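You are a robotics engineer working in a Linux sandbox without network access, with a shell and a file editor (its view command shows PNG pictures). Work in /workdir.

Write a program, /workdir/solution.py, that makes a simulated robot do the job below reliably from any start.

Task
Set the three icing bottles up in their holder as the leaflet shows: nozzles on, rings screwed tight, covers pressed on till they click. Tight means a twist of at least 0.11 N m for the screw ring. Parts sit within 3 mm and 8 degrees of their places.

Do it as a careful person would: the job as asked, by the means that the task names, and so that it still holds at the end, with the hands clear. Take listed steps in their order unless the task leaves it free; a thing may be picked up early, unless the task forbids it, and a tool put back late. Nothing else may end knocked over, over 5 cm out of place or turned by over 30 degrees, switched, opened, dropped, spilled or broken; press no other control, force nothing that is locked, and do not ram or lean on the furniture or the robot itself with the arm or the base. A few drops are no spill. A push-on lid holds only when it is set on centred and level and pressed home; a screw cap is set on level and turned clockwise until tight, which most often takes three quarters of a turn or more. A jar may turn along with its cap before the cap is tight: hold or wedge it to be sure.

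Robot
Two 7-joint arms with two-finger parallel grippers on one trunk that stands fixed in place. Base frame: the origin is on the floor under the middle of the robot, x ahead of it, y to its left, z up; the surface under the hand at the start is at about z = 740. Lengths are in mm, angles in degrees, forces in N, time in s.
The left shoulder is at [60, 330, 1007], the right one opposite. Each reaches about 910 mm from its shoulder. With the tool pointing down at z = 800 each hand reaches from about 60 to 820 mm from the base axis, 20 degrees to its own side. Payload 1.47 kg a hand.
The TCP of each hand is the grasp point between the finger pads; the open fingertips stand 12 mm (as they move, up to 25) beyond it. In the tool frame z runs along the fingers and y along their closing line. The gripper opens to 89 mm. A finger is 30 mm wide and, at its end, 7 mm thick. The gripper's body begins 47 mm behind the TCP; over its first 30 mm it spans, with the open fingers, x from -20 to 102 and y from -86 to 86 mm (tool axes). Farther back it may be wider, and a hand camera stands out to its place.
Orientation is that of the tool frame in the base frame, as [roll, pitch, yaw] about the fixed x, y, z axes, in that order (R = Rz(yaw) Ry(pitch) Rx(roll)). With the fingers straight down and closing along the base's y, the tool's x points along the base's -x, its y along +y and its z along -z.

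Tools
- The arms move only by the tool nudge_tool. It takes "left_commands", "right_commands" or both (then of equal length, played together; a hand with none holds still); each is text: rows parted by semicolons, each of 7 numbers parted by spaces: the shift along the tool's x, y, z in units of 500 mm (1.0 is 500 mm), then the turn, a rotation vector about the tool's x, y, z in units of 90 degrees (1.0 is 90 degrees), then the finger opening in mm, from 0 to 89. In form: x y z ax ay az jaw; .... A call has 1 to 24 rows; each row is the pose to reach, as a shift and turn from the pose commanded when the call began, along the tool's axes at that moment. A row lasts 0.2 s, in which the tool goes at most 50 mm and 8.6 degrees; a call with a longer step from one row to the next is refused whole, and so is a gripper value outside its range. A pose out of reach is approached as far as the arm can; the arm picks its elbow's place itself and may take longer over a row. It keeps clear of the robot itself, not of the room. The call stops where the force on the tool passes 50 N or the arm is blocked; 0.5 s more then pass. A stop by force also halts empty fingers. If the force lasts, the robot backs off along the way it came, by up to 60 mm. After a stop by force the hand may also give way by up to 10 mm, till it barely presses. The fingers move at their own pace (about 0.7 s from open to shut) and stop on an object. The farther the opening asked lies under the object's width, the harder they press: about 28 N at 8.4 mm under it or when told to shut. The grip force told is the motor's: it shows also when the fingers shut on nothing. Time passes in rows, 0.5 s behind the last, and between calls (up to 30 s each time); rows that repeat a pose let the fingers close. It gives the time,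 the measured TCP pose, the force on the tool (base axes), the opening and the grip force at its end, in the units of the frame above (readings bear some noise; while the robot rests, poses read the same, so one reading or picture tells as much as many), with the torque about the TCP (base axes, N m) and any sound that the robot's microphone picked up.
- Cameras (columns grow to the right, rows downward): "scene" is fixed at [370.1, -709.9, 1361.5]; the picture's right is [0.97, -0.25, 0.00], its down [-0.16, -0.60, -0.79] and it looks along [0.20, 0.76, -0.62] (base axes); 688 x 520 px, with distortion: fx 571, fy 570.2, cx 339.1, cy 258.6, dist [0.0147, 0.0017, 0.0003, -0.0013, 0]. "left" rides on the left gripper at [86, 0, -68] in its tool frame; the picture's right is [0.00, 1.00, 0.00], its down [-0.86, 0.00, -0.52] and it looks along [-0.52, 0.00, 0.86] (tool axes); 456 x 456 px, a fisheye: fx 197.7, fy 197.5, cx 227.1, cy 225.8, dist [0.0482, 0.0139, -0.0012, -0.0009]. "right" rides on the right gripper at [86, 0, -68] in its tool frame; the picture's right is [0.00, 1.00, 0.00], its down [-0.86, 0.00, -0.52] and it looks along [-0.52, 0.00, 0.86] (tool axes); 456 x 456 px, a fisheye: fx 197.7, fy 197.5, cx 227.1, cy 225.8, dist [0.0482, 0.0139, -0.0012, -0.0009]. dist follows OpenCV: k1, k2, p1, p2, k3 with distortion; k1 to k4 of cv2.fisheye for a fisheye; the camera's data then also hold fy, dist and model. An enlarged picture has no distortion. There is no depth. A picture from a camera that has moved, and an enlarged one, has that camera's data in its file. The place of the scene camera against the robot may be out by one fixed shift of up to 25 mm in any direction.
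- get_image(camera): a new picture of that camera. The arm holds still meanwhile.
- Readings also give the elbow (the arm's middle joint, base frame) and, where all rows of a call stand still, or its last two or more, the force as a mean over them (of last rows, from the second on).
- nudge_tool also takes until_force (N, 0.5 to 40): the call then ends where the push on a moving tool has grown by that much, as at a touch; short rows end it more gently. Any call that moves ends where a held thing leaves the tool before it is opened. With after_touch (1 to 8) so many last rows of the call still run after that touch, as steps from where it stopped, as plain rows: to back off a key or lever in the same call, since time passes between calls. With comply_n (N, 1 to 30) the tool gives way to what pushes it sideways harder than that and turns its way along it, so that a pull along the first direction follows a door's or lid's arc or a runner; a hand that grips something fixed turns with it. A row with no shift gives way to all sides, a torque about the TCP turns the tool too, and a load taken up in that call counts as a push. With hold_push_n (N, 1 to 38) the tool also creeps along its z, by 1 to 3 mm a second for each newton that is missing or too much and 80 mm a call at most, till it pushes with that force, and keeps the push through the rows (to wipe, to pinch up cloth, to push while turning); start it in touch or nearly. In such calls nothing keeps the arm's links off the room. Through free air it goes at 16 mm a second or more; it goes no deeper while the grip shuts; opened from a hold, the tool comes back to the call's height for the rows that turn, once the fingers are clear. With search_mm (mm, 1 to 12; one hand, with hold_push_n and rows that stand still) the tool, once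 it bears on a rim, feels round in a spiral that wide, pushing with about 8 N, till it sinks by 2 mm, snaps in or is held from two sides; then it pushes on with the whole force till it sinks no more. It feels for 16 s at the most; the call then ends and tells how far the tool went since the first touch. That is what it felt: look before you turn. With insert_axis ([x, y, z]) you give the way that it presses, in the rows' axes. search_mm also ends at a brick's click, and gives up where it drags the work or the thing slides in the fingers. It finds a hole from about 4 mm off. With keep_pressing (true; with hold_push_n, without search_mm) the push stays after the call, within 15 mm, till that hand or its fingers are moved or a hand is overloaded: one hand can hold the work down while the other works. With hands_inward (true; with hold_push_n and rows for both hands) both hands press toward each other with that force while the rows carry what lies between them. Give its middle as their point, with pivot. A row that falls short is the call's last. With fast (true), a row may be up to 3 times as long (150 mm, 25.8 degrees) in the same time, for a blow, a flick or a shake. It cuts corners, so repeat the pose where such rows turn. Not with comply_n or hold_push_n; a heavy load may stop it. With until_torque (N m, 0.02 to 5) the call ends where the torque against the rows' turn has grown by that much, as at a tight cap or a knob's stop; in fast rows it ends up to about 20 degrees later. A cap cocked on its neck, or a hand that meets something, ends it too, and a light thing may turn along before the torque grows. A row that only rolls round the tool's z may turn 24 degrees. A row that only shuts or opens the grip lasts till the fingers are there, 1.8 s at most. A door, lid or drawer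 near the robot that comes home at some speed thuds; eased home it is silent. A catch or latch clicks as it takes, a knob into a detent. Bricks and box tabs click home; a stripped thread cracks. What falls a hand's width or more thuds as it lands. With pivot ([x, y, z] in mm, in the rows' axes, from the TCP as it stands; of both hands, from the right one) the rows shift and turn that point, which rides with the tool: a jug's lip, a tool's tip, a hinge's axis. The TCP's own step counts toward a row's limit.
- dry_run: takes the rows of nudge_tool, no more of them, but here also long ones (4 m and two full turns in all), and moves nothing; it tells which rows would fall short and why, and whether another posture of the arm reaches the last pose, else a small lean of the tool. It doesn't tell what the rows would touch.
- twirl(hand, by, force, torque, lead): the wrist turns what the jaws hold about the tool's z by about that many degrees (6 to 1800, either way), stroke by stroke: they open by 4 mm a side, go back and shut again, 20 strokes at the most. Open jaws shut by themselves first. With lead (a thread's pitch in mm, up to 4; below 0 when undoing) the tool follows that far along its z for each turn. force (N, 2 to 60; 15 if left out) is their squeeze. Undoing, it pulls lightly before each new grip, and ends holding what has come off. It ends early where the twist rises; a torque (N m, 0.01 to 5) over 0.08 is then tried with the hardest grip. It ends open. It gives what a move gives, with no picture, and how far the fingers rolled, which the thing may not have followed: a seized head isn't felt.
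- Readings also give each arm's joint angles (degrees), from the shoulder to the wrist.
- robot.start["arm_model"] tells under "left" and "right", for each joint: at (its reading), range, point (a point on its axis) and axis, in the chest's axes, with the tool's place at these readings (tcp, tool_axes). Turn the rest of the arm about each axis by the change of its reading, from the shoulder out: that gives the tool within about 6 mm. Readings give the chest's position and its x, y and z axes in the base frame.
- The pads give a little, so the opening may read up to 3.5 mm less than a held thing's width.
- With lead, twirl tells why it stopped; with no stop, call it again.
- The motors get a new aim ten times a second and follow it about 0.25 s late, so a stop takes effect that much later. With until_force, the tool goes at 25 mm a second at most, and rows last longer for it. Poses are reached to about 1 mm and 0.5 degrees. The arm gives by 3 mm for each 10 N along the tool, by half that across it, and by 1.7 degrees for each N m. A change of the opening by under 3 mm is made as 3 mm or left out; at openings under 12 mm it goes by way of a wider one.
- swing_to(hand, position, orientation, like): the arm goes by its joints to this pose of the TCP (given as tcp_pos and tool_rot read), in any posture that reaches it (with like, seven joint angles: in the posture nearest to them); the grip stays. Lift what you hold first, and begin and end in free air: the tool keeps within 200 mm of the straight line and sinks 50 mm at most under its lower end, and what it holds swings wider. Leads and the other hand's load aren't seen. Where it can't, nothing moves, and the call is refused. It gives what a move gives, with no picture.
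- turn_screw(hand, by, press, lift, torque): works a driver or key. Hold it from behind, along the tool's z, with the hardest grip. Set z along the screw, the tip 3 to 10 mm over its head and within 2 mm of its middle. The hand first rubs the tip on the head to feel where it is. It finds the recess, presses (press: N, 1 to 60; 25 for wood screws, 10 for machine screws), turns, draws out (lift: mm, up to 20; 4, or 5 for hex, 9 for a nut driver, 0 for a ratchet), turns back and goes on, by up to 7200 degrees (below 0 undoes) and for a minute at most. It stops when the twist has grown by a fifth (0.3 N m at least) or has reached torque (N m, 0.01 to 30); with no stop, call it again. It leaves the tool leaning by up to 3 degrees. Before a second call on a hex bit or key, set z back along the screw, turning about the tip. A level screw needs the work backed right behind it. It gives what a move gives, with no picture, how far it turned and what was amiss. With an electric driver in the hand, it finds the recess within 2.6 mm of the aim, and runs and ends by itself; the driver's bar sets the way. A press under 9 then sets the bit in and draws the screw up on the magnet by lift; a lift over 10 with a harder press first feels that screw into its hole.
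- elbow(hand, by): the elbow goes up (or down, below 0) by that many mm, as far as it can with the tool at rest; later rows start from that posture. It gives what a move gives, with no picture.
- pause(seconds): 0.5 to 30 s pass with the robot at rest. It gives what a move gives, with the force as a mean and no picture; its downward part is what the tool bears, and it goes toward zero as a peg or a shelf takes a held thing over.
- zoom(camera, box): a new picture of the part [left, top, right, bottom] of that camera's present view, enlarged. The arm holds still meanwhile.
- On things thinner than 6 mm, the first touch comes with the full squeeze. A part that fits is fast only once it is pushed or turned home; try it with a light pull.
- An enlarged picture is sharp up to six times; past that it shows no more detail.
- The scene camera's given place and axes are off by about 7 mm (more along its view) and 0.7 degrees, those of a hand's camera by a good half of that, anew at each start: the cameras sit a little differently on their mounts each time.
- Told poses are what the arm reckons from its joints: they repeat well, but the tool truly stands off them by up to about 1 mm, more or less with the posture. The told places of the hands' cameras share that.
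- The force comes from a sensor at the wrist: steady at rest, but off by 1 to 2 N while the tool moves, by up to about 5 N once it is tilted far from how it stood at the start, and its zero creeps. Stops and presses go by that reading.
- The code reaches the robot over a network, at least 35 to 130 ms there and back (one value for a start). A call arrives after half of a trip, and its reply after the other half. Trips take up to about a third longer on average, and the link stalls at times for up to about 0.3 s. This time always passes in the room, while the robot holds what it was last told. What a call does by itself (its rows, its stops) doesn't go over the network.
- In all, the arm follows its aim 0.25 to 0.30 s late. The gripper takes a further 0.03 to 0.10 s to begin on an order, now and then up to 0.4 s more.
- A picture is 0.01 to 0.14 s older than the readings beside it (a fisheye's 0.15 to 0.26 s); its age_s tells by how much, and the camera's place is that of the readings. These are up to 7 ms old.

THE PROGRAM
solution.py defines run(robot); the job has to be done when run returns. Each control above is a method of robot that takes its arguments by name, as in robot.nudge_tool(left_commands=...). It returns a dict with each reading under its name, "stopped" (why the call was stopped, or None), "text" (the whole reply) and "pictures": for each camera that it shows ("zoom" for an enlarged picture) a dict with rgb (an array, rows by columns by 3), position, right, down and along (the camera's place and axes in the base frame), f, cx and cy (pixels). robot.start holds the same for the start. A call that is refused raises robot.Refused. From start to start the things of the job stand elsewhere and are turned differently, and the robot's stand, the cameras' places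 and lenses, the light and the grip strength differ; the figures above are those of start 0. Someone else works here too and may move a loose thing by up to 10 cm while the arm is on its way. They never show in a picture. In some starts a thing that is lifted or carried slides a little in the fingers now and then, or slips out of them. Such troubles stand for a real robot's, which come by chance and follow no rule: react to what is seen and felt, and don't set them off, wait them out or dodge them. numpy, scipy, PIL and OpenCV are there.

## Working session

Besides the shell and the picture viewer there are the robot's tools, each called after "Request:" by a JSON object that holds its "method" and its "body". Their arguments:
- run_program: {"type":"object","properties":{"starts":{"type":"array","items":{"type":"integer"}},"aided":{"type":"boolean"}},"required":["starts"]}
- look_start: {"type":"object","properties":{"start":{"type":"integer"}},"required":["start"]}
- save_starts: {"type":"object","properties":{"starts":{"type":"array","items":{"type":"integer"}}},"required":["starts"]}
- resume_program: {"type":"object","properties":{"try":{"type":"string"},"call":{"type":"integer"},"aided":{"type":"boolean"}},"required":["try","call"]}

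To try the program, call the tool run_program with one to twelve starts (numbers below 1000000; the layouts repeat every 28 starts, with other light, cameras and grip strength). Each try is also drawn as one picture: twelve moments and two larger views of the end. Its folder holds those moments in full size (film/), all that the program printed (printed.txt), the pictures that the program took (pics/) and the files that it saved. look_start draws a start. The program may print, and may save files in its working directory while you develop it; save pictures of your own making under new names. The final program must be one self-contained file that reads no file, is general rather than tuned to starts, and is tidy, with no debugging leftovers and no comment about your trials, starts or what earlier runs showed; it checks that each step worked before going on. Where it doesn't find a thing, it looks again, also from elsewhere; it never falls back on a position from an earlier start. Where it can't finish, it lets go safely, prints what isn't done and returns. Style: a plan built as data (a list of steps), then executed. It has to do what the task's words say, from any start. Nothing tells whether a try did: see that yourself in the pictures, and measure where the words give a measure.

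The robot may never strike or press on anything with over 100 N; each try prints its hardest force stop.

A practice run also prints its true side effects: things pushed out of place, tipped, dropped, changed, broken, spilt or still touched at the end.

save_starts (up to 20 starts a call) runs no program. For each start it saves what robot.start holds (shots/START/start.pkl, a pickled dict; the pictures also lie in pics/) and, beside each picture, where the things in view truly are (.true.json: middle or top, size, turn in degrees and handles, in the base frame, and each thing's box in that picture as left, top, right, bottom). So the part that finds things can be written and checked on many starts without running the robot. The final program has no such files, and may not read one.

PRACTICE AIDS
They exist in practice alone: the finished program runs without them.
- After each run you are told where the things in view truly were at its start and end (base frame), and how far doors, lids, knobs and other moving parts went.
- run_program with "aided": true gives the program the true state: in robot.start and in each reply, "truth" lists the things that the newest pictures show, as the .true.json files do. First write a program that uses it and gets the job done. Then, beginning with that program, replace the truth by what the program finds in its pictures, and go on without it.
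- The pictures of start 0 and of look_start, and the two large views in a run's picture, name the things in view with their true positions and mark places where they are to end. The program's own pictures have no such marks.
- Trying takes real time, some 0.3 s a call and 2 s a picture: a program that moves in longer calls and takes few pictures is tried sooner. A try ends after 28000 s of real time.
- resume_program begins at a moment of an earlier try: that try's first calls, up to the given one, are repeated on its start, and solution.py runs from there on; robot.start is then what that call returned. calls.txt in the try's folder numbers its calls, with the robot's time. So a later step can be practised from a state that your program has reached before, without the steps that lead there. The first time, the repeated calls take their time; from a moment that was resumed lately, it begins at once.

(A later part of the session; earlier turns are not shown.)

```bash
cd /workdir && cat dev/base.py dev/e3.py dev/e4.py; ls runs/012_start0 runs/011_start0; tail -40 runs/012_start0/log.txt
```

```text
import numpy as np, cv2, json, pickle
from scipy.spatial.transform import Rotation as Rot
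from PIL import Image
Z=np.array([0,0,1.])
SH={'left':np.array([60,330,1007.]),'right':np.array([60,-330,1007.])}
def unit(v): v=np.asarray(v,float); return v/np.linalg.norm(v)
def tool_R(head,lean=0.):
    """tool x (camera side) towards heading; lean>0 tips the fingers towards heading (camera on top)"""
    h=np.array([np.cos(np.radians(head)),np.sin(np.radians(head)),0]); l=np.radians(lean)
    z=-Z*np.cos(l)+h*np.sin(l); x=h*np.cos(l)+Z*np.sin(l)
    return np.column_stack([x,np.cross(z,x),z])
class Arm:
    def __init__(s,model,chest,axes):
        s.at=np.array(model['at']); s.rng=np.array(model['range']); A=np.array(axes).T
        s.pt=np.array(model['point'])@A.T+chest; s.ax=np.array(model['axis'])@A.T
        s.ax/=np.linalg.norm(s.ax,axis=1)[:,None]
        s.tcp=A@np.array(model['tcp'])+chest; s.R=A@np.array(model['tool_axes']).T
    def fk(s,q):
        R=np.eye(3); t=np.zeros(3); P=[];A=[]
        for i in range(7):
            P.append(R@s.pt[i]+t); A.append(R@s.ax[i])
            Ri=cv2.Rodrigues(s.ax[i]*np.radians(q[i]-s.at[i]))[0]
            t=t+R@(s.pt[i]-Ri@s.pt[i]); R=R@Ri
        return R@s.tcp+t,R@s.R,np.array(P),np.array(A)
class Bot:
    def __init__(s,robot):
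        s.r=robot; s.st=dict(robot.start); s.jaw={h:min(89,s.st[h+'_grip_width']+.3) for h in SH}
        s.last=robot.start
    def call(s,name,**k):
        r=getattr(s.r,name)(**k); s.st.update({a:b for a,b in r.items()}); s.last=r; return r
    def pose(s,h): return np.array(s.st[h+'_tcp_pos']),Rot.from_euler('xyz',s.st[h+'_tool_rot'],degrees=True).as_matrix()
    def rows(s,h,poses,jaw):
        p0,R0=s.pose(h); out=[]
        for p,R in poses:
            out.append(' '.join(f'{v:.5f}' for v in [*(R0.T@(p-p0)/500),*(Rot.from_matrix(R0.T@R).as_rotvec()/(np.pi/2)),jaw]))
        return ';'.join(out)
    def move(s,h,p=None,R=None,jaw=None,step=40,astep=8,hold=1,**k):
        if jaw is not None: s.jaw[h]=jaw
        for it in range(6):
            p0,R0=s.pose(h); p1=p0 if p is None else np.array(p,float); R1=R0 if R is None else R
            rv=Rot.from_matrix(R0.T@R1).as_rotvec()
            n=max(1,int(np.ceil(max(np.linalg.norm(p1-p0)/step,np.degrees(np.linalg.norm(rv))/astep))))
            m=min(n,24-hold)
            poses=[(p0+(p1-p0)*i/n,R0@Rot.from_rotvec(rv*i/n).as_matrix()) for i in range(1,m+1)]
            if m==n: poses+=[poses[-1]]*hold
            r=s.call('nudge_tool',**{h+'_commands':s.rows(h,poses,s.jaw[h])},**k)
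            if m==n or r['stopped']: break
        return r
    def show(s,h,tag=''):
        st=s.st
        print(f"{tag:14s} t={st['time']} p={st[h+'_tcp_pos']} r={st[h+'_tool_rot']} F={st[h+'_ft_force']} T={st[h+'_wrist_torque']} w={st[h+'_grip_width']} gf={st[h+'_finger_force']} q={[round(v) for v in st[h+'_joint angles']]} stop={s.last.get('stopped')}", *[f'{k}={v}' for k,v in s.last.items() if 'sound' in k])
def project(pic,P):
    P=np.atleast_2d(P)-pic['position']; x=P@np.array(pic['right']);y=P@np.array(pic['down']);z=P@np.array(pic['along'])
    d=pic.get('dist'); 
    if pic.get('model')=='fisheye':
        r=np.hypot(x,y)+1e-9; th=np.arctan2(r,z); k=th*(1+d[0]*th**2+d[1]*th**4+d[2]*th**6+d[3]*th**8)/r; u,v=x*k,y*k
    else:
        u,v=x/z,y/z
        if d is not None:
            r2=u*u+v*v; k=1+d[0]*r2+d[1]*r2*r2; u,v=u*k+2*d[2]*u*v+d[3]*(r2+2*u*u),v*k+d[2]*(r2+2*v*v)+2*d[3]*u*v
    return np.column_stack([u*pic['f']+pic['cx'],v*pic.get('fy',pic['f'])+pic['cy']])
LOG=[]
_print=print
def print(*a):
    with open('log.txt','a') as f: f.write(' '.join(str(x) for x in a)+'\n')
CAMP=np.array([86,0,-68.]); CAMA=np.array([[0,1,0],[-.8559,0,-.5172],[-.5172,0,.8559]])
def campic(b,h):
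    p,R=b.pose(h); d=dict(b.r.start['pictures'].get(h) or dict(f=197.7,fy=197.5,cx=227.1,cy=225.8,dist=[0.0482, 0.0139, -0.0012, -0.0009],model='fisheye',rgb=np.zeros((456,456,3)))); d['position']=p+R@CAMP; d['right'],d['down'],d['along']=(R@CAMA.T).T; return d
def zoom_at(b,cam,P,rad,name=None):
    pic=b.r.start['pictures']['scene'] if cam=='scene' else campic(b,cam)
    u=project(pic,P)[0]; r=max(pic['f']*rad/np.linalg.norm(np.array(P)-pic['position']),pic['rgb'].shape[1]/12)
    z=b.r.zoom(camera=cam,box=[max(0,int(u[0]-r)),max(0,int(u[1]-r)),min(pic['rgb'].shape[1],int(u[0]+r)),min(pic['rgb'].shape[0],int(u[1]+r))])['pictures']['zoom']
    if name:
        Image.fromarray(z['rgb']).save(name+'.png'); pickle.dump((z,{k:v for k,v in b.st.items() if k!='pictures'}),open(name+'.pkl','wb'))
    return z
def truth(r):
    th=[t for t in r['truth'] if any(k in t['name'] for k in ('bottle','nozzle','screw ring'))]
    if len(th)!=13: return th
    names='holder bottleR nozzleR bottleB nozzleB bottleG nozzleG ringR coverR ringB coverB ringG coverG'.split()
    return dict(zip(names,th))
def ik(arm,h,p,R,q0=None,iters=60):
    if q0 is None:
        d=p-R[:,2]*247-SH[h]; az=np.degrees(np.arctan2(d[1],d[0])); sg=-1 if h=='left' else 1
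        q0=np.array([sg*az,0,0,110,0,70,0.]); R0=arm.fk(q0)[1]
        x=R0.T@Rot.align_vectors([R0[:,2]],[R[:,2]])[0].apply(R[:,0]); q0[6]=sg*np.degrees(np.arctan2(x[1],x[0]))
    q=np.array(q0,float)
    for i in range(iters):
        t,Rt,P,A=arm.fk(q)
        e=np.r_[p-t,200*Rot.from_matrix(R@Rt.T).as_rotvec()]
        if np.linalg.norm(e)<.05 and i>10: break
        J=np.vstack([np.cross(A,t-P).T,200*A.T])
        Ji=J.T@np.linalg.inv(J@J.T+100*np.eye(6))
        n=np.zeros(7); n[2]=-np.radians(q[2])*.3*(i<10)
        dq=Ji@(e-J@n)+n; dq*=min(1,.3/np.abs(dq).max())
        q=np.clip(q+np.degrees(dq),arm.rng[:,0]+2,arm.rng[:,1]-2)
    return q,np.linalg.norm(e)
def swing(b,h,p,R):
    s=b.r.start
    if not hasattr(b,'arm'): b.arm={k:Arm(s['arm_model'][k],np.array(s['chest position']),s['chest axes']) for k in SH}
    q,e=ik(b.arm[h],h,np.array(p,float),R); print('  ik',np.round(q),round(e,2))
    return b.call('swing_to',hand=h,position=[float(v) for v in p],orientation=Rot.from_matrix(R).as_euler('xyz',degrees=True).tolist(),like=q.tolist())

def extra(r):
    x=[(k,v) for k,v in r.items() if not k.startswith(('left','right','chest','text','truth','pictures','time','stopped'))]
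    if x: print('   >>',x)
def run(robot):
    b=Bot(robot); T=truth(robot.start); h='right'
    H=np.array(T['holder']['centre']); a=np.radians(T['holder']['yaw']); H=H+85*np.array([np.cos(a),np.sin(a),0])
    def at(z): return np.array([H[0],H[1],z])
    Rr=tool_R(90,-59)
    swing(b,'left',np.array([602,190,885.])-Rr@CAMP,Rr); b.show('left')
    swing(b,h,[400,-100,950],tool_R(0)); b.show(h)
    def grab(n,z,R):
        c=np.array(T[n]['centre']); c[2]=z
        b.move(h,[c[0],c[1],920],R,jaw=70,step=50,hold=0); b.move(h,c,R,hold=0);  b.move(h,jaw=0,hold=0); b.show(h,n+' shut'); b.move(h,[c[0],c[1],930],step=50,hold=0)
    R=tool_R(-90)
    grab('bottleG',812,tool_R(-45))
    b.move(h,at(870),R,hold=0); b.move(h,at(848),R); b.show(h,'above')
    zoom_at(b,h,at(772),45,'bottle_own')
    b.move(h,at(808),R,until_force=8,hold=0); b.show(h,'bottle in')
    b.move(h,jaw=70,hold=0); b.move(h,at(930),hold=0)
    grab('nozzleR',772,R)
    b.move(h,at(900),R,hold=0); b.move(h,at(886),R); b.show(h,'above')
    zoom_at(b,'left',at(860),36,'nozzle_side'); zoom_at(b,h,at(848),36,'nozzle_own')
    b.move(h,at(860),R,until_force=4,hold=0); b.show(h,'nozzle in')
    b.move(h,jaw=60,hold=0); b.move(h,at(930),hold=0); zoom_at(b,'left',at(850),36,'nozzle_on')
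    grab('ringG',768,R)
    b.move(h,at(920),R,hold=0); b.move(h,at(905),R); b.show(h,'above')
    zoom_at(b,'left',at(885),36,'ring_side'); zoom_at(b,h,at(865),45,'ring_own')
    b.move(h,at(900),tool_R(-90,-40)); b.show(h); zoom_at(b,'left',at(885)+[0,10,0],36,'ring_under')
    b.move(h,at(905),R); b.move(h,at(872),R); zoom_at(b,h,at(840),36,'ring_own2')
    b.move(h,at(845),R,until_force=4,hold=0); b.show(h,'ring on'); zoom_at(b,'left',at(840),36,'ring_on')
    print('call count marker')
    p,R=b.pose(h)
    for i in range(8):
        R=b.pose(h)[1]@Rot.from_euler('z',20,degrees=True).as_matrix()
        if i==0: pass
        b.move(h,None,b.pose(h)[1]@Rot.from_euler('z',-8 if i==0 else 8,degrees=True).as_matrix(),hold_push_n=4,hold=0); b.show(h,'turn')
def run(robot):
    b=Bot(robot); h='right'; b.jaw[h]=60
    S=pickle.load(open('/workdir/shots/0/start.pkl','rb')) if 0 else None
    b.arm={k:Arm(AM[k],np.array([0,0,1007.]),np.eye(3)) for k in SH}
    def tr():
        r=robot.get_image(camera='scene'); print('   truth',[(t['name'][-6:],t['centre'],t['yaw'],t['tilt']) for t in r['truth'] if abs(t['centre'][0]-602)+abs(t['centre'][1]+116)<30 or 'holder' in t['name']])
    c=np.array([456,-135,756.]); R=tool_R(103)
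    b.move(h,[520,-135,960]); b.move(h,[456,-135,860],R,jaw=60); b.move(h,c+[0,0,50],R); zoom_at(b,h,c,40,'cover_pre'); b.show(h)
    b.move(h,c+[0,0,12],R); b.move(h,jaw=0,hold=0); b.show(h,'shut'); b.move(h,[456,-135,900]); zoom_at(b,h,b.pose(h)[0]+[0,0,-12],40,'cover_own')
    p,R=b.pose(h); ax=np.array([np.cos(np.radians(103))*np.sin(np.radians(96)),np.sin(np.radians(103))*np.sin(np.radians(96)),np.cos(np.radians(96))])
    cin=np.array([0,0,12.]); Rp=tool_R(13,96)
    def at(z): return np.array([602.5,-115.5,z+21])-Rp@cin
    swing(b,h,at(900)+[-40,0,20],Rp); b.show(h,'swung')
    b.move(h,at(882),Rp); b.show(h); zoom_at(b,'left',[602,-116,880],45,'cover_side'); zoom_at(b,h,[602,-116,875],50,'cover_own2')
    b.move(h,at(858),Rp); b.show(h); zoom_at(b,'left',[602,-116,860],36,'cover_side2'); zoom_at(b,h,[602,-116,855],36,'cover_own3')
    for f in (3,6,6,6,6):
        r=b.move(h,b.pose(h)[0]-[0,0,14],Rp,until_force=f,hold=0,step=4); b.show(h,f'press{f}'); extra(r); print(r['stopped']); tr()
        if f>3:
            f=0
    for f in (12,18,24):
        r=b.move(h,b.pose(h)[0]-[0,0,14],Rp,until_force=f,hold=0,step=2); b.show(h,f'press{f}'); extra(r); print(r['stopped']); tr()
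    zoom_at(b,'left',[602,-116,860],36,'cover_side3'); zoom_at(b,h,[602,-116,855],36,'cover_own4')
    b.move(h,jaw=55,hold=0); b.move(h,b.pose(h)[0]-Rp[:,2]*60)
runs/011_start0:
calls.txt
film
film.png
log.txt
pics
printed.txt
ring_seated.pkl
ring_seated.png
ring_tight.pkl
ring_tight.png
solution.py

runs/012_start0:
calls.txt
cover_own.pkl
cover_own.png
cover_own2.pkl
cover_own2.png
cover_own3.pkl
cover_own3.png
cover_own4.pkl
cover_own4.png
cover_pre.pkl
cover_pre.png
cover_side.pkl
cover_side.png
cover_side2.pkl
cover_side2.png
cover_side3.pkl
cover_side3.png
film
film.png
log.txt
pics
printed.txt
solution.py
               t=151.9 p=[455.5, -134.7, 806.0] r=[-179.8, -0.1, 103.1] F=[0.2, -0.3, -0.1] T=[0.05, 0.04, 0.01] w=59.7 gf=0.1 q=[13, 10, 13, 134, -4, 36, -74] stop=None
shut           t=154.8 p=[457.0, -135.3, 768.2] r=[179.6, 0.1, 103.1] F=[0.7, -0.3, -0.2] T=[0.04, 0.1, 0.0] w=33.2 gf=28.1 q=[14, 16, 12, 135, -7, 29, -72] stop=None
  ik [-92. -72. 121. 145.  32. -76.  54.] 0.01
swung          t=161.2 p=[550.6, -118.0, 939.3] r=[-0.7, -83.9, -166.4] F=[0.4, -1.0, -0.3] T=[-0.02, -0.04, 0.17] w=33.2 gf=28.4 q=[-76, -104, 107, 149, 27, -60, 91] stop=None
               t=162.4 p=[591.1, -118.6, 901.5] r=[-0.2, -84.1, -166.5] F=[0.5, -1.1, 0.1] T=[-0.03, 0.01, 0.18] w=33.2 gf=28.2 q=[-87, -100, 112, 138, 34, -63, 79] stop=None
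               t=163.9 p=[590.7, -117.3, 878.1] r=[0.1, -84.1, -167.3] F=[0.3, -0.8, -0.4] T=[-0.01, -0.05, 0.13] w=33.2 gf=28.1 q=[-88, -100, 117, 135, 39, -63, 74] stop=None
press3         t=166.0 p=[590.9, -117.7, 868.2] r=[1.4, -83.8, -168.6] F=[0.8, -1.6, 0.4] T=[-0.03, -0.07, 0.25] w=33.2 gf=28.0 q=[-89, -100, 119, 133, 42, -64, 72] stop=stopped in row 4 (right hand): the force on the tool changed by as much as was asked; the commanded pose now lies on the row's line, as far along as the tool got
stopped in row 4 (right hand): the force on the tool changed by as much as was asked; the commanded pose now lies on the row's line, as far along as the tool got
   truth [('holder', [584.0, -33.0, 755.0], -77.0, 0), ('nozzle', [603.0, -116.0, 856.0], 47.0, 0), ('bottle', [603.0, -116.0, 797.0], -153.0, 0), ('w ring', [603.0, -116.0, 836.0], 106.0, 0), (' cover', [602.0, -115.0, 870.0], -178.0, 2)]
press6         t=167.3 p=[590.9, -118.0, 867.7] r=[1.2, -83.9, -168.4] F=[0.6, -1.0, 0.1] T=[-0.03, 0.01, 0.17] w=33.2 gf=27.7 q=[-90, -100, 119, 133, 42, -64, 72] stop=stopped in row 3 (right hand): the force on the tool changed by as much as was asked; the commanded pose now lies on the row's line, as far along as the tool got
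stopped in row 3 (right hand): the force on the tool changed by as much as was asked; the commanded pose now lies on the row's line, as far along as the tool got
   truth [('holder', [584.0, -33.0, 755.0], -77.0, 0), ('nozzle', [602.0, -116.0, 856.0], 47.0, 0), ('bottle', [603.0, -116.0, 797.0], -153.0, 0), ('w ring', [603.0, -116.0, 836.0], 106.0, 0), (' cover', [602.0, -115.0, 870.0], -178.0, 1)]
press6         t=168.9 p=[591.4, -118.2, 863.2] r=[-1.3, -84.2, -165.4] F=[0.4, -1.3, 1.2] T=[0.0, -0.04, 0.18] w=33.2 gf=27.9 q=[-90, -100, 119, 133, 41, -64, 72] stop=stopped in row 4 (right hand): the force on the tool changed by as much as was asked; the commanded pose now lies on the row's line, as far along as the tool got
stopped in row 4 (right hand): the force on the tool changed by as much as was asked; the commanded pose now lies on the row's line, as far along as the tool got
   truth [('holder', [584.0, -33.0, 755.0], -77.0, 0), ('nozzle', [602.0, -115.0, 856.0], 47.0, 0), ('bottle', [602.0, -116.0, 797.0], -153.0, 0), ('w ring', [602.0, -116.0, 837.0], 106.0, 0), (' cover', [602.0, -115.0, 865.0], -178.0, 1)]
press6         t=170.2 p=[591.6, -118.3, 863.1] r=[-2.1, -83.7, -164.7] F=[0.5, -1.3, 1.0] T=[-0.02, -0.04, 0.18] w=33.2 gf=27.4 q=[-90, -100, 120, 132, 42, -64, 72] stop=stopped in row 3 (right hand): the force on the tool changed by as much as was asked; the commanded pose now lies on the row's line, as far along as the tool got
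stopped in row 3 (right hand): the force on the tool changed by as much as was asked; the commanded pose now lies on the row's line, as far along as the tool got
   truth [('holder', [584.0, -33.0, 755.0], -77.0, 0), ('nozzle', [602.0, -116.0, 856.0], 47.0, 0), ('bottle', [603.0, -116.0, 797.0], -153.0, 0), ('w ring', [603.0, -116.0, 837.0], 106.0, 0), (' cover', [602.0, -115.0, 865.0], -178.0, 1)]
press6         t=171.6 p=[591.6, -118.1, 863.1] r=[-0.6, -83.7, -166.2] F=[0.9, -1.3, 1.9] T=[-0.02, -0.02, 0.18] w=33.2 gf=28.1 q=[-90, -100, 119, 132, 42, -64, 72] stop=stopped in row 3 (right hand): the force on the tool changed by as much as was asked; the commanded pose now lies on the row's line, as far along as the tool got
stopped in row 3 (right hand): the force on the tool changed by as much as was asked; the commanded pose now lies on the row's line, as far along as the tool got
   truth [('holder', [584.0, -33.0, 755.0], -77.0, 0), ('nozzle', [602.0, -115.0, 856.0], 47.0, 0), ('bottle', [603.0, -116.0, 797.0], -153.0, 0), ('w ring', [602.0, -116.0, 837.0], 106.0, 0), (' cover', [602.0, -115.0, 865.0], -178.0, 1)]
press12        t=173.5 p=[591.4, -117.7, 863.2] r=[1.8, -83.8, -169.0] F=[0.8, -1.2, 2.1] T=[-0.01, -0.01, 0.15] w=33.2 gf=28.0 q=[-90, -100, 120, 132, 42, -64, 71] stop=stopped in row 6 (right hand): the force on the tool changed by as much as was asked; the commanded pose now lies on the row's line, as far along as the tool got
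stopped in row 6 (right hand): the force on the tool changed by as much as was asked; the commanded pose now lies on the row's line, as far along as the tool got
   truth [('holder', [584.0, -33.0, 755.0], -77.0, 0), ('nozzle', [602.0, -115.0, 856.0], 47.0, 0), ('bottle', [602.0, -116.0, 797.0], -153.0, 0), ('w ring', [602.0, -115.0, 837.0], 106.0, 0), (' cover', [602.0, -115.0, 865.0], -178.0, 1)]
press18        t=175.7 p=[591.3, -118.0, 861.0] r=[-0.9, -82.9, -166.4] F=[1.0, -2.3, 19.6] T=[0.01, -0.22, 0.14] w=33.2 gf=28.0 q=[-90, -101, 120, 131, 44, -63, 71] stop=None
   >> [('heard', 'snap')]
None
   truth [('holder', [584.0, -33.0, 755.0], -77.0, 0), ('nozzle', [602.0, -115.0, 856.0], 47.0, 0), ('bottle', [602.0, -115.0, 797.0], -153.0, 0), ('w ring', [602.0, -115.0, 836.0], 106.0, 0), (' cover', [602.0, -115.0, 864.0], -178.0, 0)]
press24        t=177.8 p=[592.0, -118.0, 857.8] r=[-1.1, -83.0, -165.7] F=[-0.1, -2.4, 35.8] T=[-0.07, -0.32, 0.06] w=33.2 gf=27.9 q=[-92, -99, 121, 130, 44, -66, 68] stop=None
None
   truth [('holder', [584.0, -33.0, 755.0], -77.0, 0), ('nozzle', [602.0, -115.0, 856.0], 47.0, 0), ('bottle', [603.0, -115.0, 797.0], -153.0, 0), ('w ring', [603.0, -115.0, 836.0], 106.0, 0), (' cover', [603.0, -116.0, 864.0], -178.0, 0)]
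```

View /workdir/start0/pics/000_scene.png

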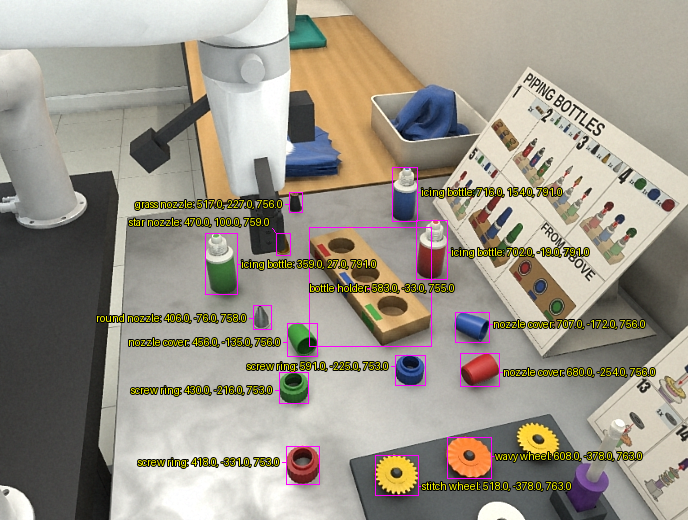

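```bash
cd /workdir && time python3 /tmp/t2.py
```

```text
014_start33/ 0.48 [np.float64(2.6), np.float64(2.2), np.float64(1.4), np.float64(2.2), np.float64(1.4), np.float64(1.4), np.float64(1.4)] 12 l:[-2.5 -0.2  4.9][-0.59 -0.36 -0.28] r:[ 1.7 -1.4 -1.6][ 0.38 -0.04  0.35] mean [0.87 0.69] sd [0.67 0.87] max 2.0 1.9 1.8 6.4s
     bot:0.57/0.12/0.12 rou:0.38/0.24/0.00 bot:0.65/0.21/0.10 sta:0.51/0.24/0.28 bot:0.57/0.13/0.15 gra:0.59/0.21/0.00 rin:0.51/0.38/0.30 cov:0.60/0.19/0.26 rin:0.52/0.35/0.23 cov:0.56/0.24/0.28 rin:0.51/0.37/0.37 cov:0.67/0.20/0.30 27s
014_start35/ 0.46 [np.float64(2.9), np.float64(3.2), np.float64(3.2), np.float64(3.2), np.float64(2.0), np.float64(4.5), np.float64(2.2)] 12 l:[0.3 2.1 3.3][0.03 0.16 0.12] r:[ 7.9 -1.4  6.8][ 0.22  0.38 -0.24] mean [ 0.29 -0.57] sd [0.46 0.32] max 1.2 1.9 1.9 7.6s
     bot:0.63/0.13/0.12 rou:0.44/0.38/0.16 bot:0.55/0.18/0.15 sta:0.42/0.25/0.29 bot:0.51/0.15/0.12 gra:0.44/0.26/0.00 rin:0.48/0.32/0.26 cov:0.48/0.16/0.30 rin:0.50/0.32/0.35 cov:0.59/0.17/0.23 rin:0.39/0.28/0.30 cov:0.47/0.17/0.23 27s
014_start37/ 0.47 [np.float64(3.0), np.float64(2.2), np.float64(2.2), np.float64(4.1), np.float64(2.8), np.float64(2.2), np.float64(2.0)] 12 l:[1.7 2.6 1.6][ 0.24 -0.37  0.15] r:[4.6 5.9 0.1][-0.21  0.02 -0.13] mean [ 0.63 -1.52] sd [0.66 0.43] max 2.3 1.7 1.5 6.9s
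     bot:0.61/0.19/0.11 rou:0.32/0.28/0.26 bot:0.60/0.19/0.12 sta:0.46/0.19/0.30 bot:0.59/0.16/0.10 gra:0.62/0.24/0.00 rin:0.49/0.39/0.39 cov:0.50/0.16/0.36 rin:0.49/0.31/0.29 cov:0.63/0.23/0.27 rin:0.48/0.38/0.23 cov:0.58/0.17/0.26 27s
014_start40/ 0.41 [np.float64(4.9), np.float64(3.2), np.float64(3.2), np.float64(3.6), np.float64(5.0), np.float64(6.3), np.float64(1.0)] 12 l:[ 3.3  3.3 -4.3][ 0.36  0.55 -0.44] r:[1.8 3.6 3.8][ 0.12 -0.06  0.4 ] mean [-0.86  1.24] sd [0.36 0.39] max 1.9 1.9 1.6 7.7s
     bot:0.62/0.13/0.12 rou:0.47/0.32/0.07 bot:0.57/0.18/0.13 sta:0.47/0.25/0.17 bot:0.52/0.14/0.11 gra:0.57/0.28/0.00 rin:0.50/0.34/0.29 cov:0.64/0.15/0.30 rin:0.49/0.37/0.28 cov:0.62/0.22/0.22 rin:0.55/0.31/0.29 cov:0.52/0.23/0.45 27s
014_start43/ 0.46 [np.float64(1.5), np.float64(3.0), np.float64(3.2), np.float64(5.0), np.float64(2.2), np.float64(2.2), np.float64(3.0)] 12 l:[ 1.2  0.4 -0.6][ 0.24  0.2  -0.16] r:[ 0.2  0.3 -4.7][ 0.   -0.07  0.32] mean [ 1.78 -0.66] sd [0.28 0.46] max 2.3 2.1 1.6 8.0s
     bot:0.59/0.15/0.14 rou:0.41/0.30/0.16 bot:0.63/0.16/0.13 sta:0.47/0.22/0.50 bot:0.57/0.13/0.13 gra:0.64/0.27/0.00 rin:0.54/0.35/0.28 cov:0.57/0.18/0.24 rin:0.51/0.27/0.42 cov:0.55/0.24/0.22 rin:0.53/0.34/0.42 cov:0.57/0.16/0.30 32s
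014_start47/ 0.47 [np.float64(2.6), np.float64(4.5), np.float64(1.0), np.float64(4.5), np.float64(3.6), np.float64(1.4), np.float64(2.2)] 12 l:[-2.4 -2.7 -4.2][-0.55  0.    0.04] r:[ 3.6 -0.6 -0.3][-0.29  0.12  0.26] mean [ 0.85 -0.07] sd [0.44 0.44] max 1.4 2.0 1.7 7.3s
     bot:0.62/0.18/0.09 rou:0.43/0.26/0.25 bot:0.57/0.14/0.12 sta:0.44/0.22/0.00 bot:0.56/0.17/0.11 gra:0.59/0.24/0.00 rin:0.53/0.32/0.34 cov:0.49/0.17/0.28 rin:0.47/0.34/0.31 cov:0.64/0.16/0.31 rin:0.52/0.30/0.29 cov:0.56/0.16/0.25 28s
014_start49/ 0.47 [np.float64(2.4), np.float64(5.1), np.float64(3.0), np.float64(1.4), np.float64(4.1), np.float64(4.1), np.float64(3.6)] 12 l:[-0.8  1.9 -0.2][ 0.31 -0.44 -0.15] r:[ 0.3 -2.3 -0.6][-0.2   0.12  0.19] mean [-0.37  0.3 ] sd [0.44 0.46] max 1.3 1.8 1.6 8.3s
     bot:0.59/0.17/0.08 rou:0.41/0.27/0.19 bot:0.64/0.21/0.07 sta:0.47/0.27/0.18 bot:0.60/0.13/0.13 gra:0.56/0.24/0.00 rin:0.50/0.38/0.21 cov:0.58/0.18/0.35 rin:0.53/0.32/0.30 cov:0.55/0.23/0.20 rin:0.53/0.38/0.26 cov:0.57/0.19/0.25 31s
014_start54/ 0.49 [np.float64(0.6), np.float64(0.0), np.float64(2.8), np.float64(4.1), np.float64(1.4), np.float64(1.4), np.float64(3.0)] 12 l:[-2.3 -1.   3.8][ 0.11 -0.24 -0.21] r:[-0.1 -3.7  3.8][0.15 0.17 0.27] mean [ 0.15 -0.11] sd [0.42 0.54] max 1.2 2.0 1.8 8.0s
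     bot:0.57/0.16/0.11 rou:0.43/0.29/0.20 bot:0.45/0.24/0.13 sta:0.43/0.29/0.34 bot:0.51/0.16/0.12 gra:0.63/0.24/0.00 rin:0.55/0.42/0.34 cov:0.57/0.18/0.29 rin:0.56/0.31/0.25 cov:0.59/0.20/0.26 rin:0.51/0.33/0.31 cov:0.60/0.18/0.33 29s
real	5m18.040s
user	5m19.577s
sys	0m0.450s
```

```bash
cd /workdir && sed -n '/^def run/,$p' runs/011_start0/solution.py; cut -c1-230 runs/011_start0/log.txt | tail -50; tail -30 runs/011_start0/calls.txt | cut -c1-200
```

```text
def run(robot):
    b=Bot(robot); h='right'; b.jaw[h]=0
    def tr():
        r=robot.get_image(camera='scene'); print('   truth',[(t['name'][-6:],t['centre'],t['yaw'],t['tilt']) for t in r['truth'] if abs(t['centre'][0]-602)+abs(t['centre'][1]+116)<10 or 'holder' in t['name']])
    def roll(deg,jaw,step=24,pre=0,**k):
        n=int(np.ceil(abs(deg)/step)); b.jaw[h]=jaw
        return b.call('nudge_tool',right_commands=';'.join([f'0 0 0 0 0 0 {jaw}']*pre+[f'0 0 0 0 0 {deg*i/n/90:.5f} {jaw}' for i in range(1,n+1)]),**k)
    z=855
    for s in range(7):
        b.move(h,jaw=48,hold=0); b.show(h,'open')
        try: roll(-(b.st['right_joint angles'][6]+150),48,step=60,fast=True)
        except robot.Refused as e: print(e); roll(-(b.st['right_joint angles'][6]+150),48,step=25,fast=True)
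        b.show(h,'back');b.move(h,[601.3,-116,z],hold=0); b.show(h,'back2')
        r=roll(320,0,pre=2,hold_push_n=11); b.show(h,'stroke'); extra(r); tr(); z=b.pose(h)[0][2]
        if r['right_wrist_torque'][2]>.05: break
    b.move(h,jaw=50,hold=0); zoom_at(b,'left',[602,-116,850],36,'ring_seated')
    roll(-(b.st['right_joint angles'][6]+60),50); b.move(h,[602,-115.7,870],hold=0); b.move(h,jaw=0,hold=0); b.show(h,'collar')
    for push in (20,30):
      b.move(h,hold=4,hold_push_n=push,keep_pressing=True); b.show(h,'pushed')
      for i in range(2):
        p=b.pose(h)[0]; F=np.array(b.st['right_ft_force']); d=np.array([602,-115.7,p[2]])-p+F*[.15,.15,0]
        b.move(h,p+d,hold=1,hold_push_n=push,keep_pressing=True); b.show(h,'centred')
      for i in range(6):
        r=roll(5,0,hold_push_n=push,keep_pressing=True); b.show(h,f'turn{push}'); extra(r)
      tr()
    zoom_at(b,'left',[602,-116,850],36,'ring_tight')
    b.move(h,b.pose(h)[0]+[0,0,10],hold=0); b.show(h,'rel'); b.move(h,jaw=60,hold=0); b.move(h,b.pose(h)[0]+[0,0,70])
back           t=68.3 p=[602.1, -115.9, 856.0] r=[180.0, 0.2, 168.2] F=[0.8, 0.1, 0.2] T=[-0.03, 0.12, 0.0] w=48.1 gf=0.0 q=[-14, 36, 44, 97, -28, 59, -129] stop=None
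back2          t=69.2 p=[600.5, -116.1, 854.6] r=[-180.0, 0.1, 167.9] F=[0.4, -0.3, -0.1] T=[0.04, 0.05, 0.0] w=48.1 gf=0.0 q=[-14, 36, 43, 97, -28, 58, -128] stop=None
stroke         t=74.2 p=[601.6, -115.9, 853.0] r=[-180.0, 0.0, -151.9] F=[-3.9, -2.1, 10.2] T=[-0.08, 0.23, 0.03] w=38.0 gf=27.6 q=[35, 29, -16, 98, 9, 54, 168] stop=None
   truth [('holder', [583.0, -33.0, 755.0], -77.0, 0), ('nozzle', [603.0, -115.0, 856.0], -61.0, 0), ('bottle', [603.0, -116.0, 797.0], 99.0, 0), ('w ring', [603.0, -116.0, 842.0], 2.0, 0)]
open           t=75.8 p=[601.5, -116.0, 853.0] r=[-180.0, 0.1, -151.9] F=[0.1, -0.4, -0.5] T=[0.06, 0.0, 0.01] w=48.1 gf=0.0 q=[35, 29, -16, 98, 9, 54, 168] stop=None
row 1 steps farther than a row can; nothing moved
back           t=79.1 p=[601.2, -115.2, 845.8] r=[-180.0, -0.2, 165.9] F=[0.0, 0.1, -0.1] T=[-0.01, 0.01, 0.0] w=48.1 gf=0.2 q=[-12, 36, 41, 97, -27, 57, -127] stop=None
back2          t=79.9 p=[600.8, -116.6, 853.3] r=[-180.0, -0.2, 165.6] F=[-0.2, -0.3, -0.4] T=[0.05, -0.03, 0.0] w=48.1 gf=0.0 q=[-12, 35, 41, 97, -26, 58, -128] stop=None
stroke         t=85.0 p=[601.7, -116.6, 851.7] r=[-179.9, -0.3, -154.3] F=[-3.0, -1.9, 10.3] T=[0.0, 0.33, 0.02] w=38.0 gf=27.8 q=[36, 30, -18, 98, 11, 55, 169] stop=None
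   truth [('holder', [583.0, -33.0, 755.0], -77.0, 0), ('nozzle', [603.0, -116.0, 856.0], -62.0, 0), ('bottle', [603.0, -116.0, 797.0], 98.0, 0), ('w ring', [603.0, -116.0, 841.0], 42.0, 0)]
open           t=86.5 p=[601.5, -116.8, 851.7] r=[-179.9, -0.3, -154.3] F=[0.5, -0.7, -0.2] T=[0.1, 0.07, 0.0] w=47.7 gf=0.0 q=[37, 30, -18, 98, 10, 54, 169] stop=None
row 1 steps farther than a row can; nothing moved
back           t=89.8 p=[600.7, -116.1, 845.6] r=[-180.0, 0.2, 164.8] F=[0.2, -0.4, -0.1] T=[0.07, 0.02, -0.01] w=47.7 gf=0.1 q=[-10, 34, 37, 98, -25, 56, -128] stop=None
back2          t=90.7 p=[601.7, -116.7, 850.8] r=[180.0, 0.1, 164.5] F=[0.3, -0.4, -0.8] T=[0.05, 0.05, -0.01] w=47.7 gf=0.0 q=[-10, 34, 38, 98, -24, 57, -128] stop=None
stroke         t=95.7 p=[602.4, -116.2, 849.3] r=[179.9, 0.0, -155.2] F=[-2.2, -1.0, 10.2] T=[0.0, 0.28, 0.03] w=38.0 gf=27.1 q=[39, 30, -20, 98, 13, 54, 169] stop=None
   truth [('holder', [583.0, -33.0, 755.0], -77.0, 0), ('nozzle', [603.0, -116.0, 856.0], -62.0, 0), ('bottle', [603.0, -116.0, 797.0], 98.0, 0), ('w ring', [603.0, -116.0, 839.0], 83.0, 0)]
open           t=97.7 p=[602.2, -116.3, 849.3] r=[-180.0, -0.1, -155.2] F=[0.6, -0.4, 0.1] T=[0.06, 0.09, 0.0] w=48.1 gf=0.1 q=[39, 30, -20, 98, 12, 54, 169] stop=None
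row 1 steps farther than a row can; nothing moved
back           t=101.0 p=[601.7, -116.7, 842.0] r=[-179.8, 0.1, 163.5] F=[0.2, -0.6, -0.4] T=[0.07, 0.03, 0.01] w=48.1 gf=0.1 q=[-8, 34, 35, 98, -24, 55, -127] stop=None
back2          t=101.9 p=[601.0, -115.9, 849.3] r=[-179.8, 0.1, 163.3] F=[0.9, -0.8, -0.1] T=[0.12, 0.13, 0.0] w=48.1 gf=0.0 q=[-8, 34, 36, 98, -23, 56, -127] stop=None
stroke         t=106.9 p=[601.6, -116.1, 847.4] r=[-179.9, -0.2, -156.6] F=[-3.7, -2.4, 11.4] T=[-0.06, 0.27, 0.01] w=37.6 gf=27.7 q=[40, 31, -22, 98, 14, 54, 170] stop=None
   truth [('holder', [584.0, -33.0, 755.0], -77.0, 0), ('nozzle', [603.0, -116.0, 856.0], -63.0, 0), ('bottle', [603.0, -116.0, 797.0], 97.0, 0), ('w ring', [603.0, -116.0, 837.0], 123.0, 0)]
open           t=108.5 p=[601.5, -116.1, 847.5] r=[-179.9, -0.2, -156.6] F=[0.5, -0.2, -0.3] T=[0.03, 0.08, 0.0] w=47.7 gf=0.1 q=[40, 31, -22, 98, 14, 54, 170] stop=None
row 1 steps farther than a row can; nothing moved
back           t=111.8 p=[601.8, -115.9, 840.5] r=[180.0, 0.2, 163.2] F=[0.5, -0.1, -0.4] T=[0.01, 0.08, 0.0] w=48.1 gf=0.1 q=[-7, 34, 34, 98, -23, 55, -127] stop=None
back2          t=112.6 p=[600.0, -115.7, 847.6] r=[-180.0, 0.2, 162.9] F=[0.5, -0.3, -0.2] T=[0.04, 0.07, 0.0] w=48.1 gf=0.0 q=[-7, 33, 35, 98, -22, 55, -127] stop=None
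stroke         t=117.7 p=[601.7, -116.1, 846.8] r=[179.9, 0.0, -157.0] F=[-3.4, -2.1, 11.4] T=[0.05, 0.28, 0.07] w=37.6 gf=28.0 q=[41, 31, -23, 98, 14, 54, 169] stop=None
   truth [('holder', [584.0, -33.0, 755.0], -77.0, 0), ('nozzle', [604.0, -116.0, 856.0], 93.0, 0), ('bottle', [604.0, -115.0, 797.0], -107.0, 0), ('w ring', [604.0, -115.0, 836.0], 163.0, 0)]
collar         t=124.3 p=[602.1, -115.2, 870.5] r=[-180.0, 0.1, 72.3] F=[1.1, -0.7, 0.0] T=[0.08, 0.14, 0.0] w=27.6 gf=27.7 q=[6, 28, 18, 97, -10, 57, -44] stop=None
pushed         t=125.9 p=[604.3, -115.0, 870.0] r=[179.5, -0.2, 72.3] F=[-5.1, -3.5, 19.4] T=[-0.02, 0.27, 0.02] w=27.6 gf=27.8 q=[7, 28, 18, 97, -10, 56, -44] stop=None
centred        t=127.0 p=[602.9, -115.9, 869.6] r=[179.1, -0.5, 72.3] F=[-1.1, -2.9, 17.3] T=[0.07, 0.07, 0.01] w=27.6 gf=27.4 q=[6, 28, 18, 98, -10, 55, -44] stop=None
centred        t=128.0 p=[602.5, -115.7, 869.6] r=[179.1, -0.5, 72.3] F=[0.0, -1.7, 18.5] T=[0.11, 0.05, 0.0] w=27.6 gf=27.5 q=[6, 28, 18, 98, -10, 55, -44] stop=None
turn20         t=128.9 p=[602.6, -115.5, 867.9] r=[179.2, -0.7, 67.5] F=[-0.1, -1.2, 18.1] T=[0.06, 0.07, 0.09] w=27.6 gf=27.4 q=[7, 28, 17, 98, -10, 55, -40] stop=None
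turn20         t=129.7 p=[602.4, -115.1, 867.7] r=[179.4, -0.8, 62.6] F=[-0.6, -1.3, 19.0] T=[0.04, 0.13, 0.12] w=27.2 gf=28.0 q=[8, 28, 16, 98, -9, 55, -35] stop=None
turn20         t=130.5 p=[602.3, -115.2, 867.7] r=[179.6, -0.8, 57.5] F=[-1.2, -1.4, 19.2] T=[0.03, 0.1, 0.14] w=27.2 gf=27.5 q=[8, 28, 16, 98, -8, 55, -30] stop=None
turn20         t=131.4 p=[601.9, -115.3, 867.6] r=[179.7, -0.9, 52.8] F=[-1.9, -1.6, 20.8] T=[-0.02, 0.13, 0.12] w=27.2 gf=28.3 q=[9, 27, 15, 98, -8, 55, -26] stop=None
turn20         t=132.2 p=[602.1, -115.2, 867.6] r=[179.7, -0.6, 47.6] F=[-3.0, -1.6, 19.8] T=[0.04, 0.18, 0.13] w=27.2 gf=27.7 q=[10, 28, 14, 98, -8, 55, -21] stop=None
turn20         t=133.1 p=[602.2, -115.2, 867.5] r=[179.6, -0.7, 42.8] F=[-2.7, -2.0, 21.7] T=[0.07, 0.31, 0.13] w=27.2 gf=27.5 q=[11, 27, 13, 98, -7, 55, -16] stop=None
   truth [('holder', [584.0, -33.0, 755.0], -77.0, 0), ('nozzle', [603.0, -115.0, 856.0], 72.0, 0), ('bottle', [603.0, -115.0, 797.0], -129.0, 0), ('w ring', [604.0, -115.0, 836.0], 139.0, 0)]
pushed         t=134.8 p=[602.8, -115.0, 867.6] r=[179.6, -0.9, 42.6] F=[-5.3, -4.4, 30.1] T=[0.13, 0.48, 0.04] w=27.2 gf=27.5 q=[11, 27, 13, 98, -7, 55, -16] stop=None
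centred        t=135.8 p=[602.3, -115.3, 867.5] r=[179.5, -1.2, 42.6] F=[-2.8, -1.4, 29.1] T=[0.09, 0.34, 0.01] w=27.2 gf=28.0 q=[11, 27, 13, 98, -7, 54, -16] stop=None
centred        t=136.8 p=[602.3, -115.4, 867.5] r=[179.5, -1.3, 42.6] F=[-2.5, -0.3, 30.2] T=[0.11, 0.35, 0.01] w=27.2 gf=27.9 q=[11, 27, 13, 99, -7, 54, -16] stop=None
turn30         t=137.7 p=[602.3, -115.2, 867.5] r=[179.5, -1.2, 38.1] F=[-3.4, -1.7, 30.5] T=[0.09, 0.3, 0.15] w=27.2 gf=28.1 q=[11, 27, 12, 99, -7, 54, -12] stop=None
turn30         t=138.5 p=[602.4, -115.4, 867.4] r=[179.8, -1.4, 32.7] F=[-2.4, -1.4, 29.6] T=[0.08, 0.24, 0.17] w=27.2 gf=27.7 q=[12, 27, 11, 99, -6, 54, -7] stop=None
turn30         t=139.4 p=[601.8, -115.2, 867.5] r=[179.7, -1.5, 28.0] F=[-1.7, -0.5, 28.9] T=[0.05, 0.23, 0.18] w=27.2 gf=28.1 q=[13, 27, 10, 99, -6, 53, -3] stop=None
turn30         t=140.2 p=[602.1, -115.1, 867.5] r=[179.9, -1.2, 23.0] F=[-3.7, -1.3, 30.3] T=[0.04, 0.21, 0.18] w=27.2 gf=27.9 q=[14, 27, 9, 98, -5, 54, 2] stop=None
turn30         t=141.0 p=[602.2, -115.3, 867.5] r=[179.9, -1.5, 17.9] F=[-2.8, -1.2, 29.4] T=[-0.02, 0.26, 0.18] w=27.2 gf=27.6 q=[14, 27, 8, 99, -5, 53, 7] stop=None
turn30         t=141.9 p=[602.3, -115.4, 867.5] r=[-179.8, -1.4, 12.8] F=[-2.1, -1.5, 29.2] T=[-0.09, 0.14, 0.19] w=27.2 gf=28.1 q=[15, 27, 8, 99, -4, 54, 12] stop=None
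   truth [('holder', [584.0, -33.0, 755.0], -77.0, 0), ('nozzle', [603.0, -115.0, 856.0], 50.0, 0), ('bottle', [604.0, -115.0, 797.0], -150.0, 0), ('w ring', [604.0, -115.0, 836.0], 110.0, 0)]
rel            t=143.1 p=[601.4, -116.0, 867.6] r=[-179.7, -1.2, 12.5] F=[2.7, 1.5, 14.7] T=[0.04, -0.01, 0.02] w=27.2 gf=27.8 q=[15, 26, 8, 99, -4, 54, 12] stop=None
72 117.7 s get_image
73 119.2 s nudge_tool
74 119.3 s zoom
75 122.2 s nudge_tool
76 123.1 s nudge_tool
77 124.3 s nudge_tool
78 125.9 s nudge_tool
79 127.0 s nudge_tool
80 128.0 s nudge_tool
81 128.9 s nudge_tool
82 129.7 s nudge_tool
83 130.5 s nudge_tool
84 131.4 s nudge_tool
85 132.2 s nudge_tool
86 133.1 s nudge_tool
87 133.1 s get_image
88 134.8 s nudge_tool
89 135.8 s nudge_tool
90 136.8 s nudge_tool
91 137.7 s nudge_tool
92 138.5 s nudge_tool
93 139.4 s nudge_tool
94 140.2 s nudge_tool
95 141.0 s nudge_tool
96 141.9 s nudge_tool
97 141.9 s get_image
98 142.0 s zoom
99 143.1 s nudge_tool
100 144.6 s nudge_tool
101 145.8 s nudge_tool
```

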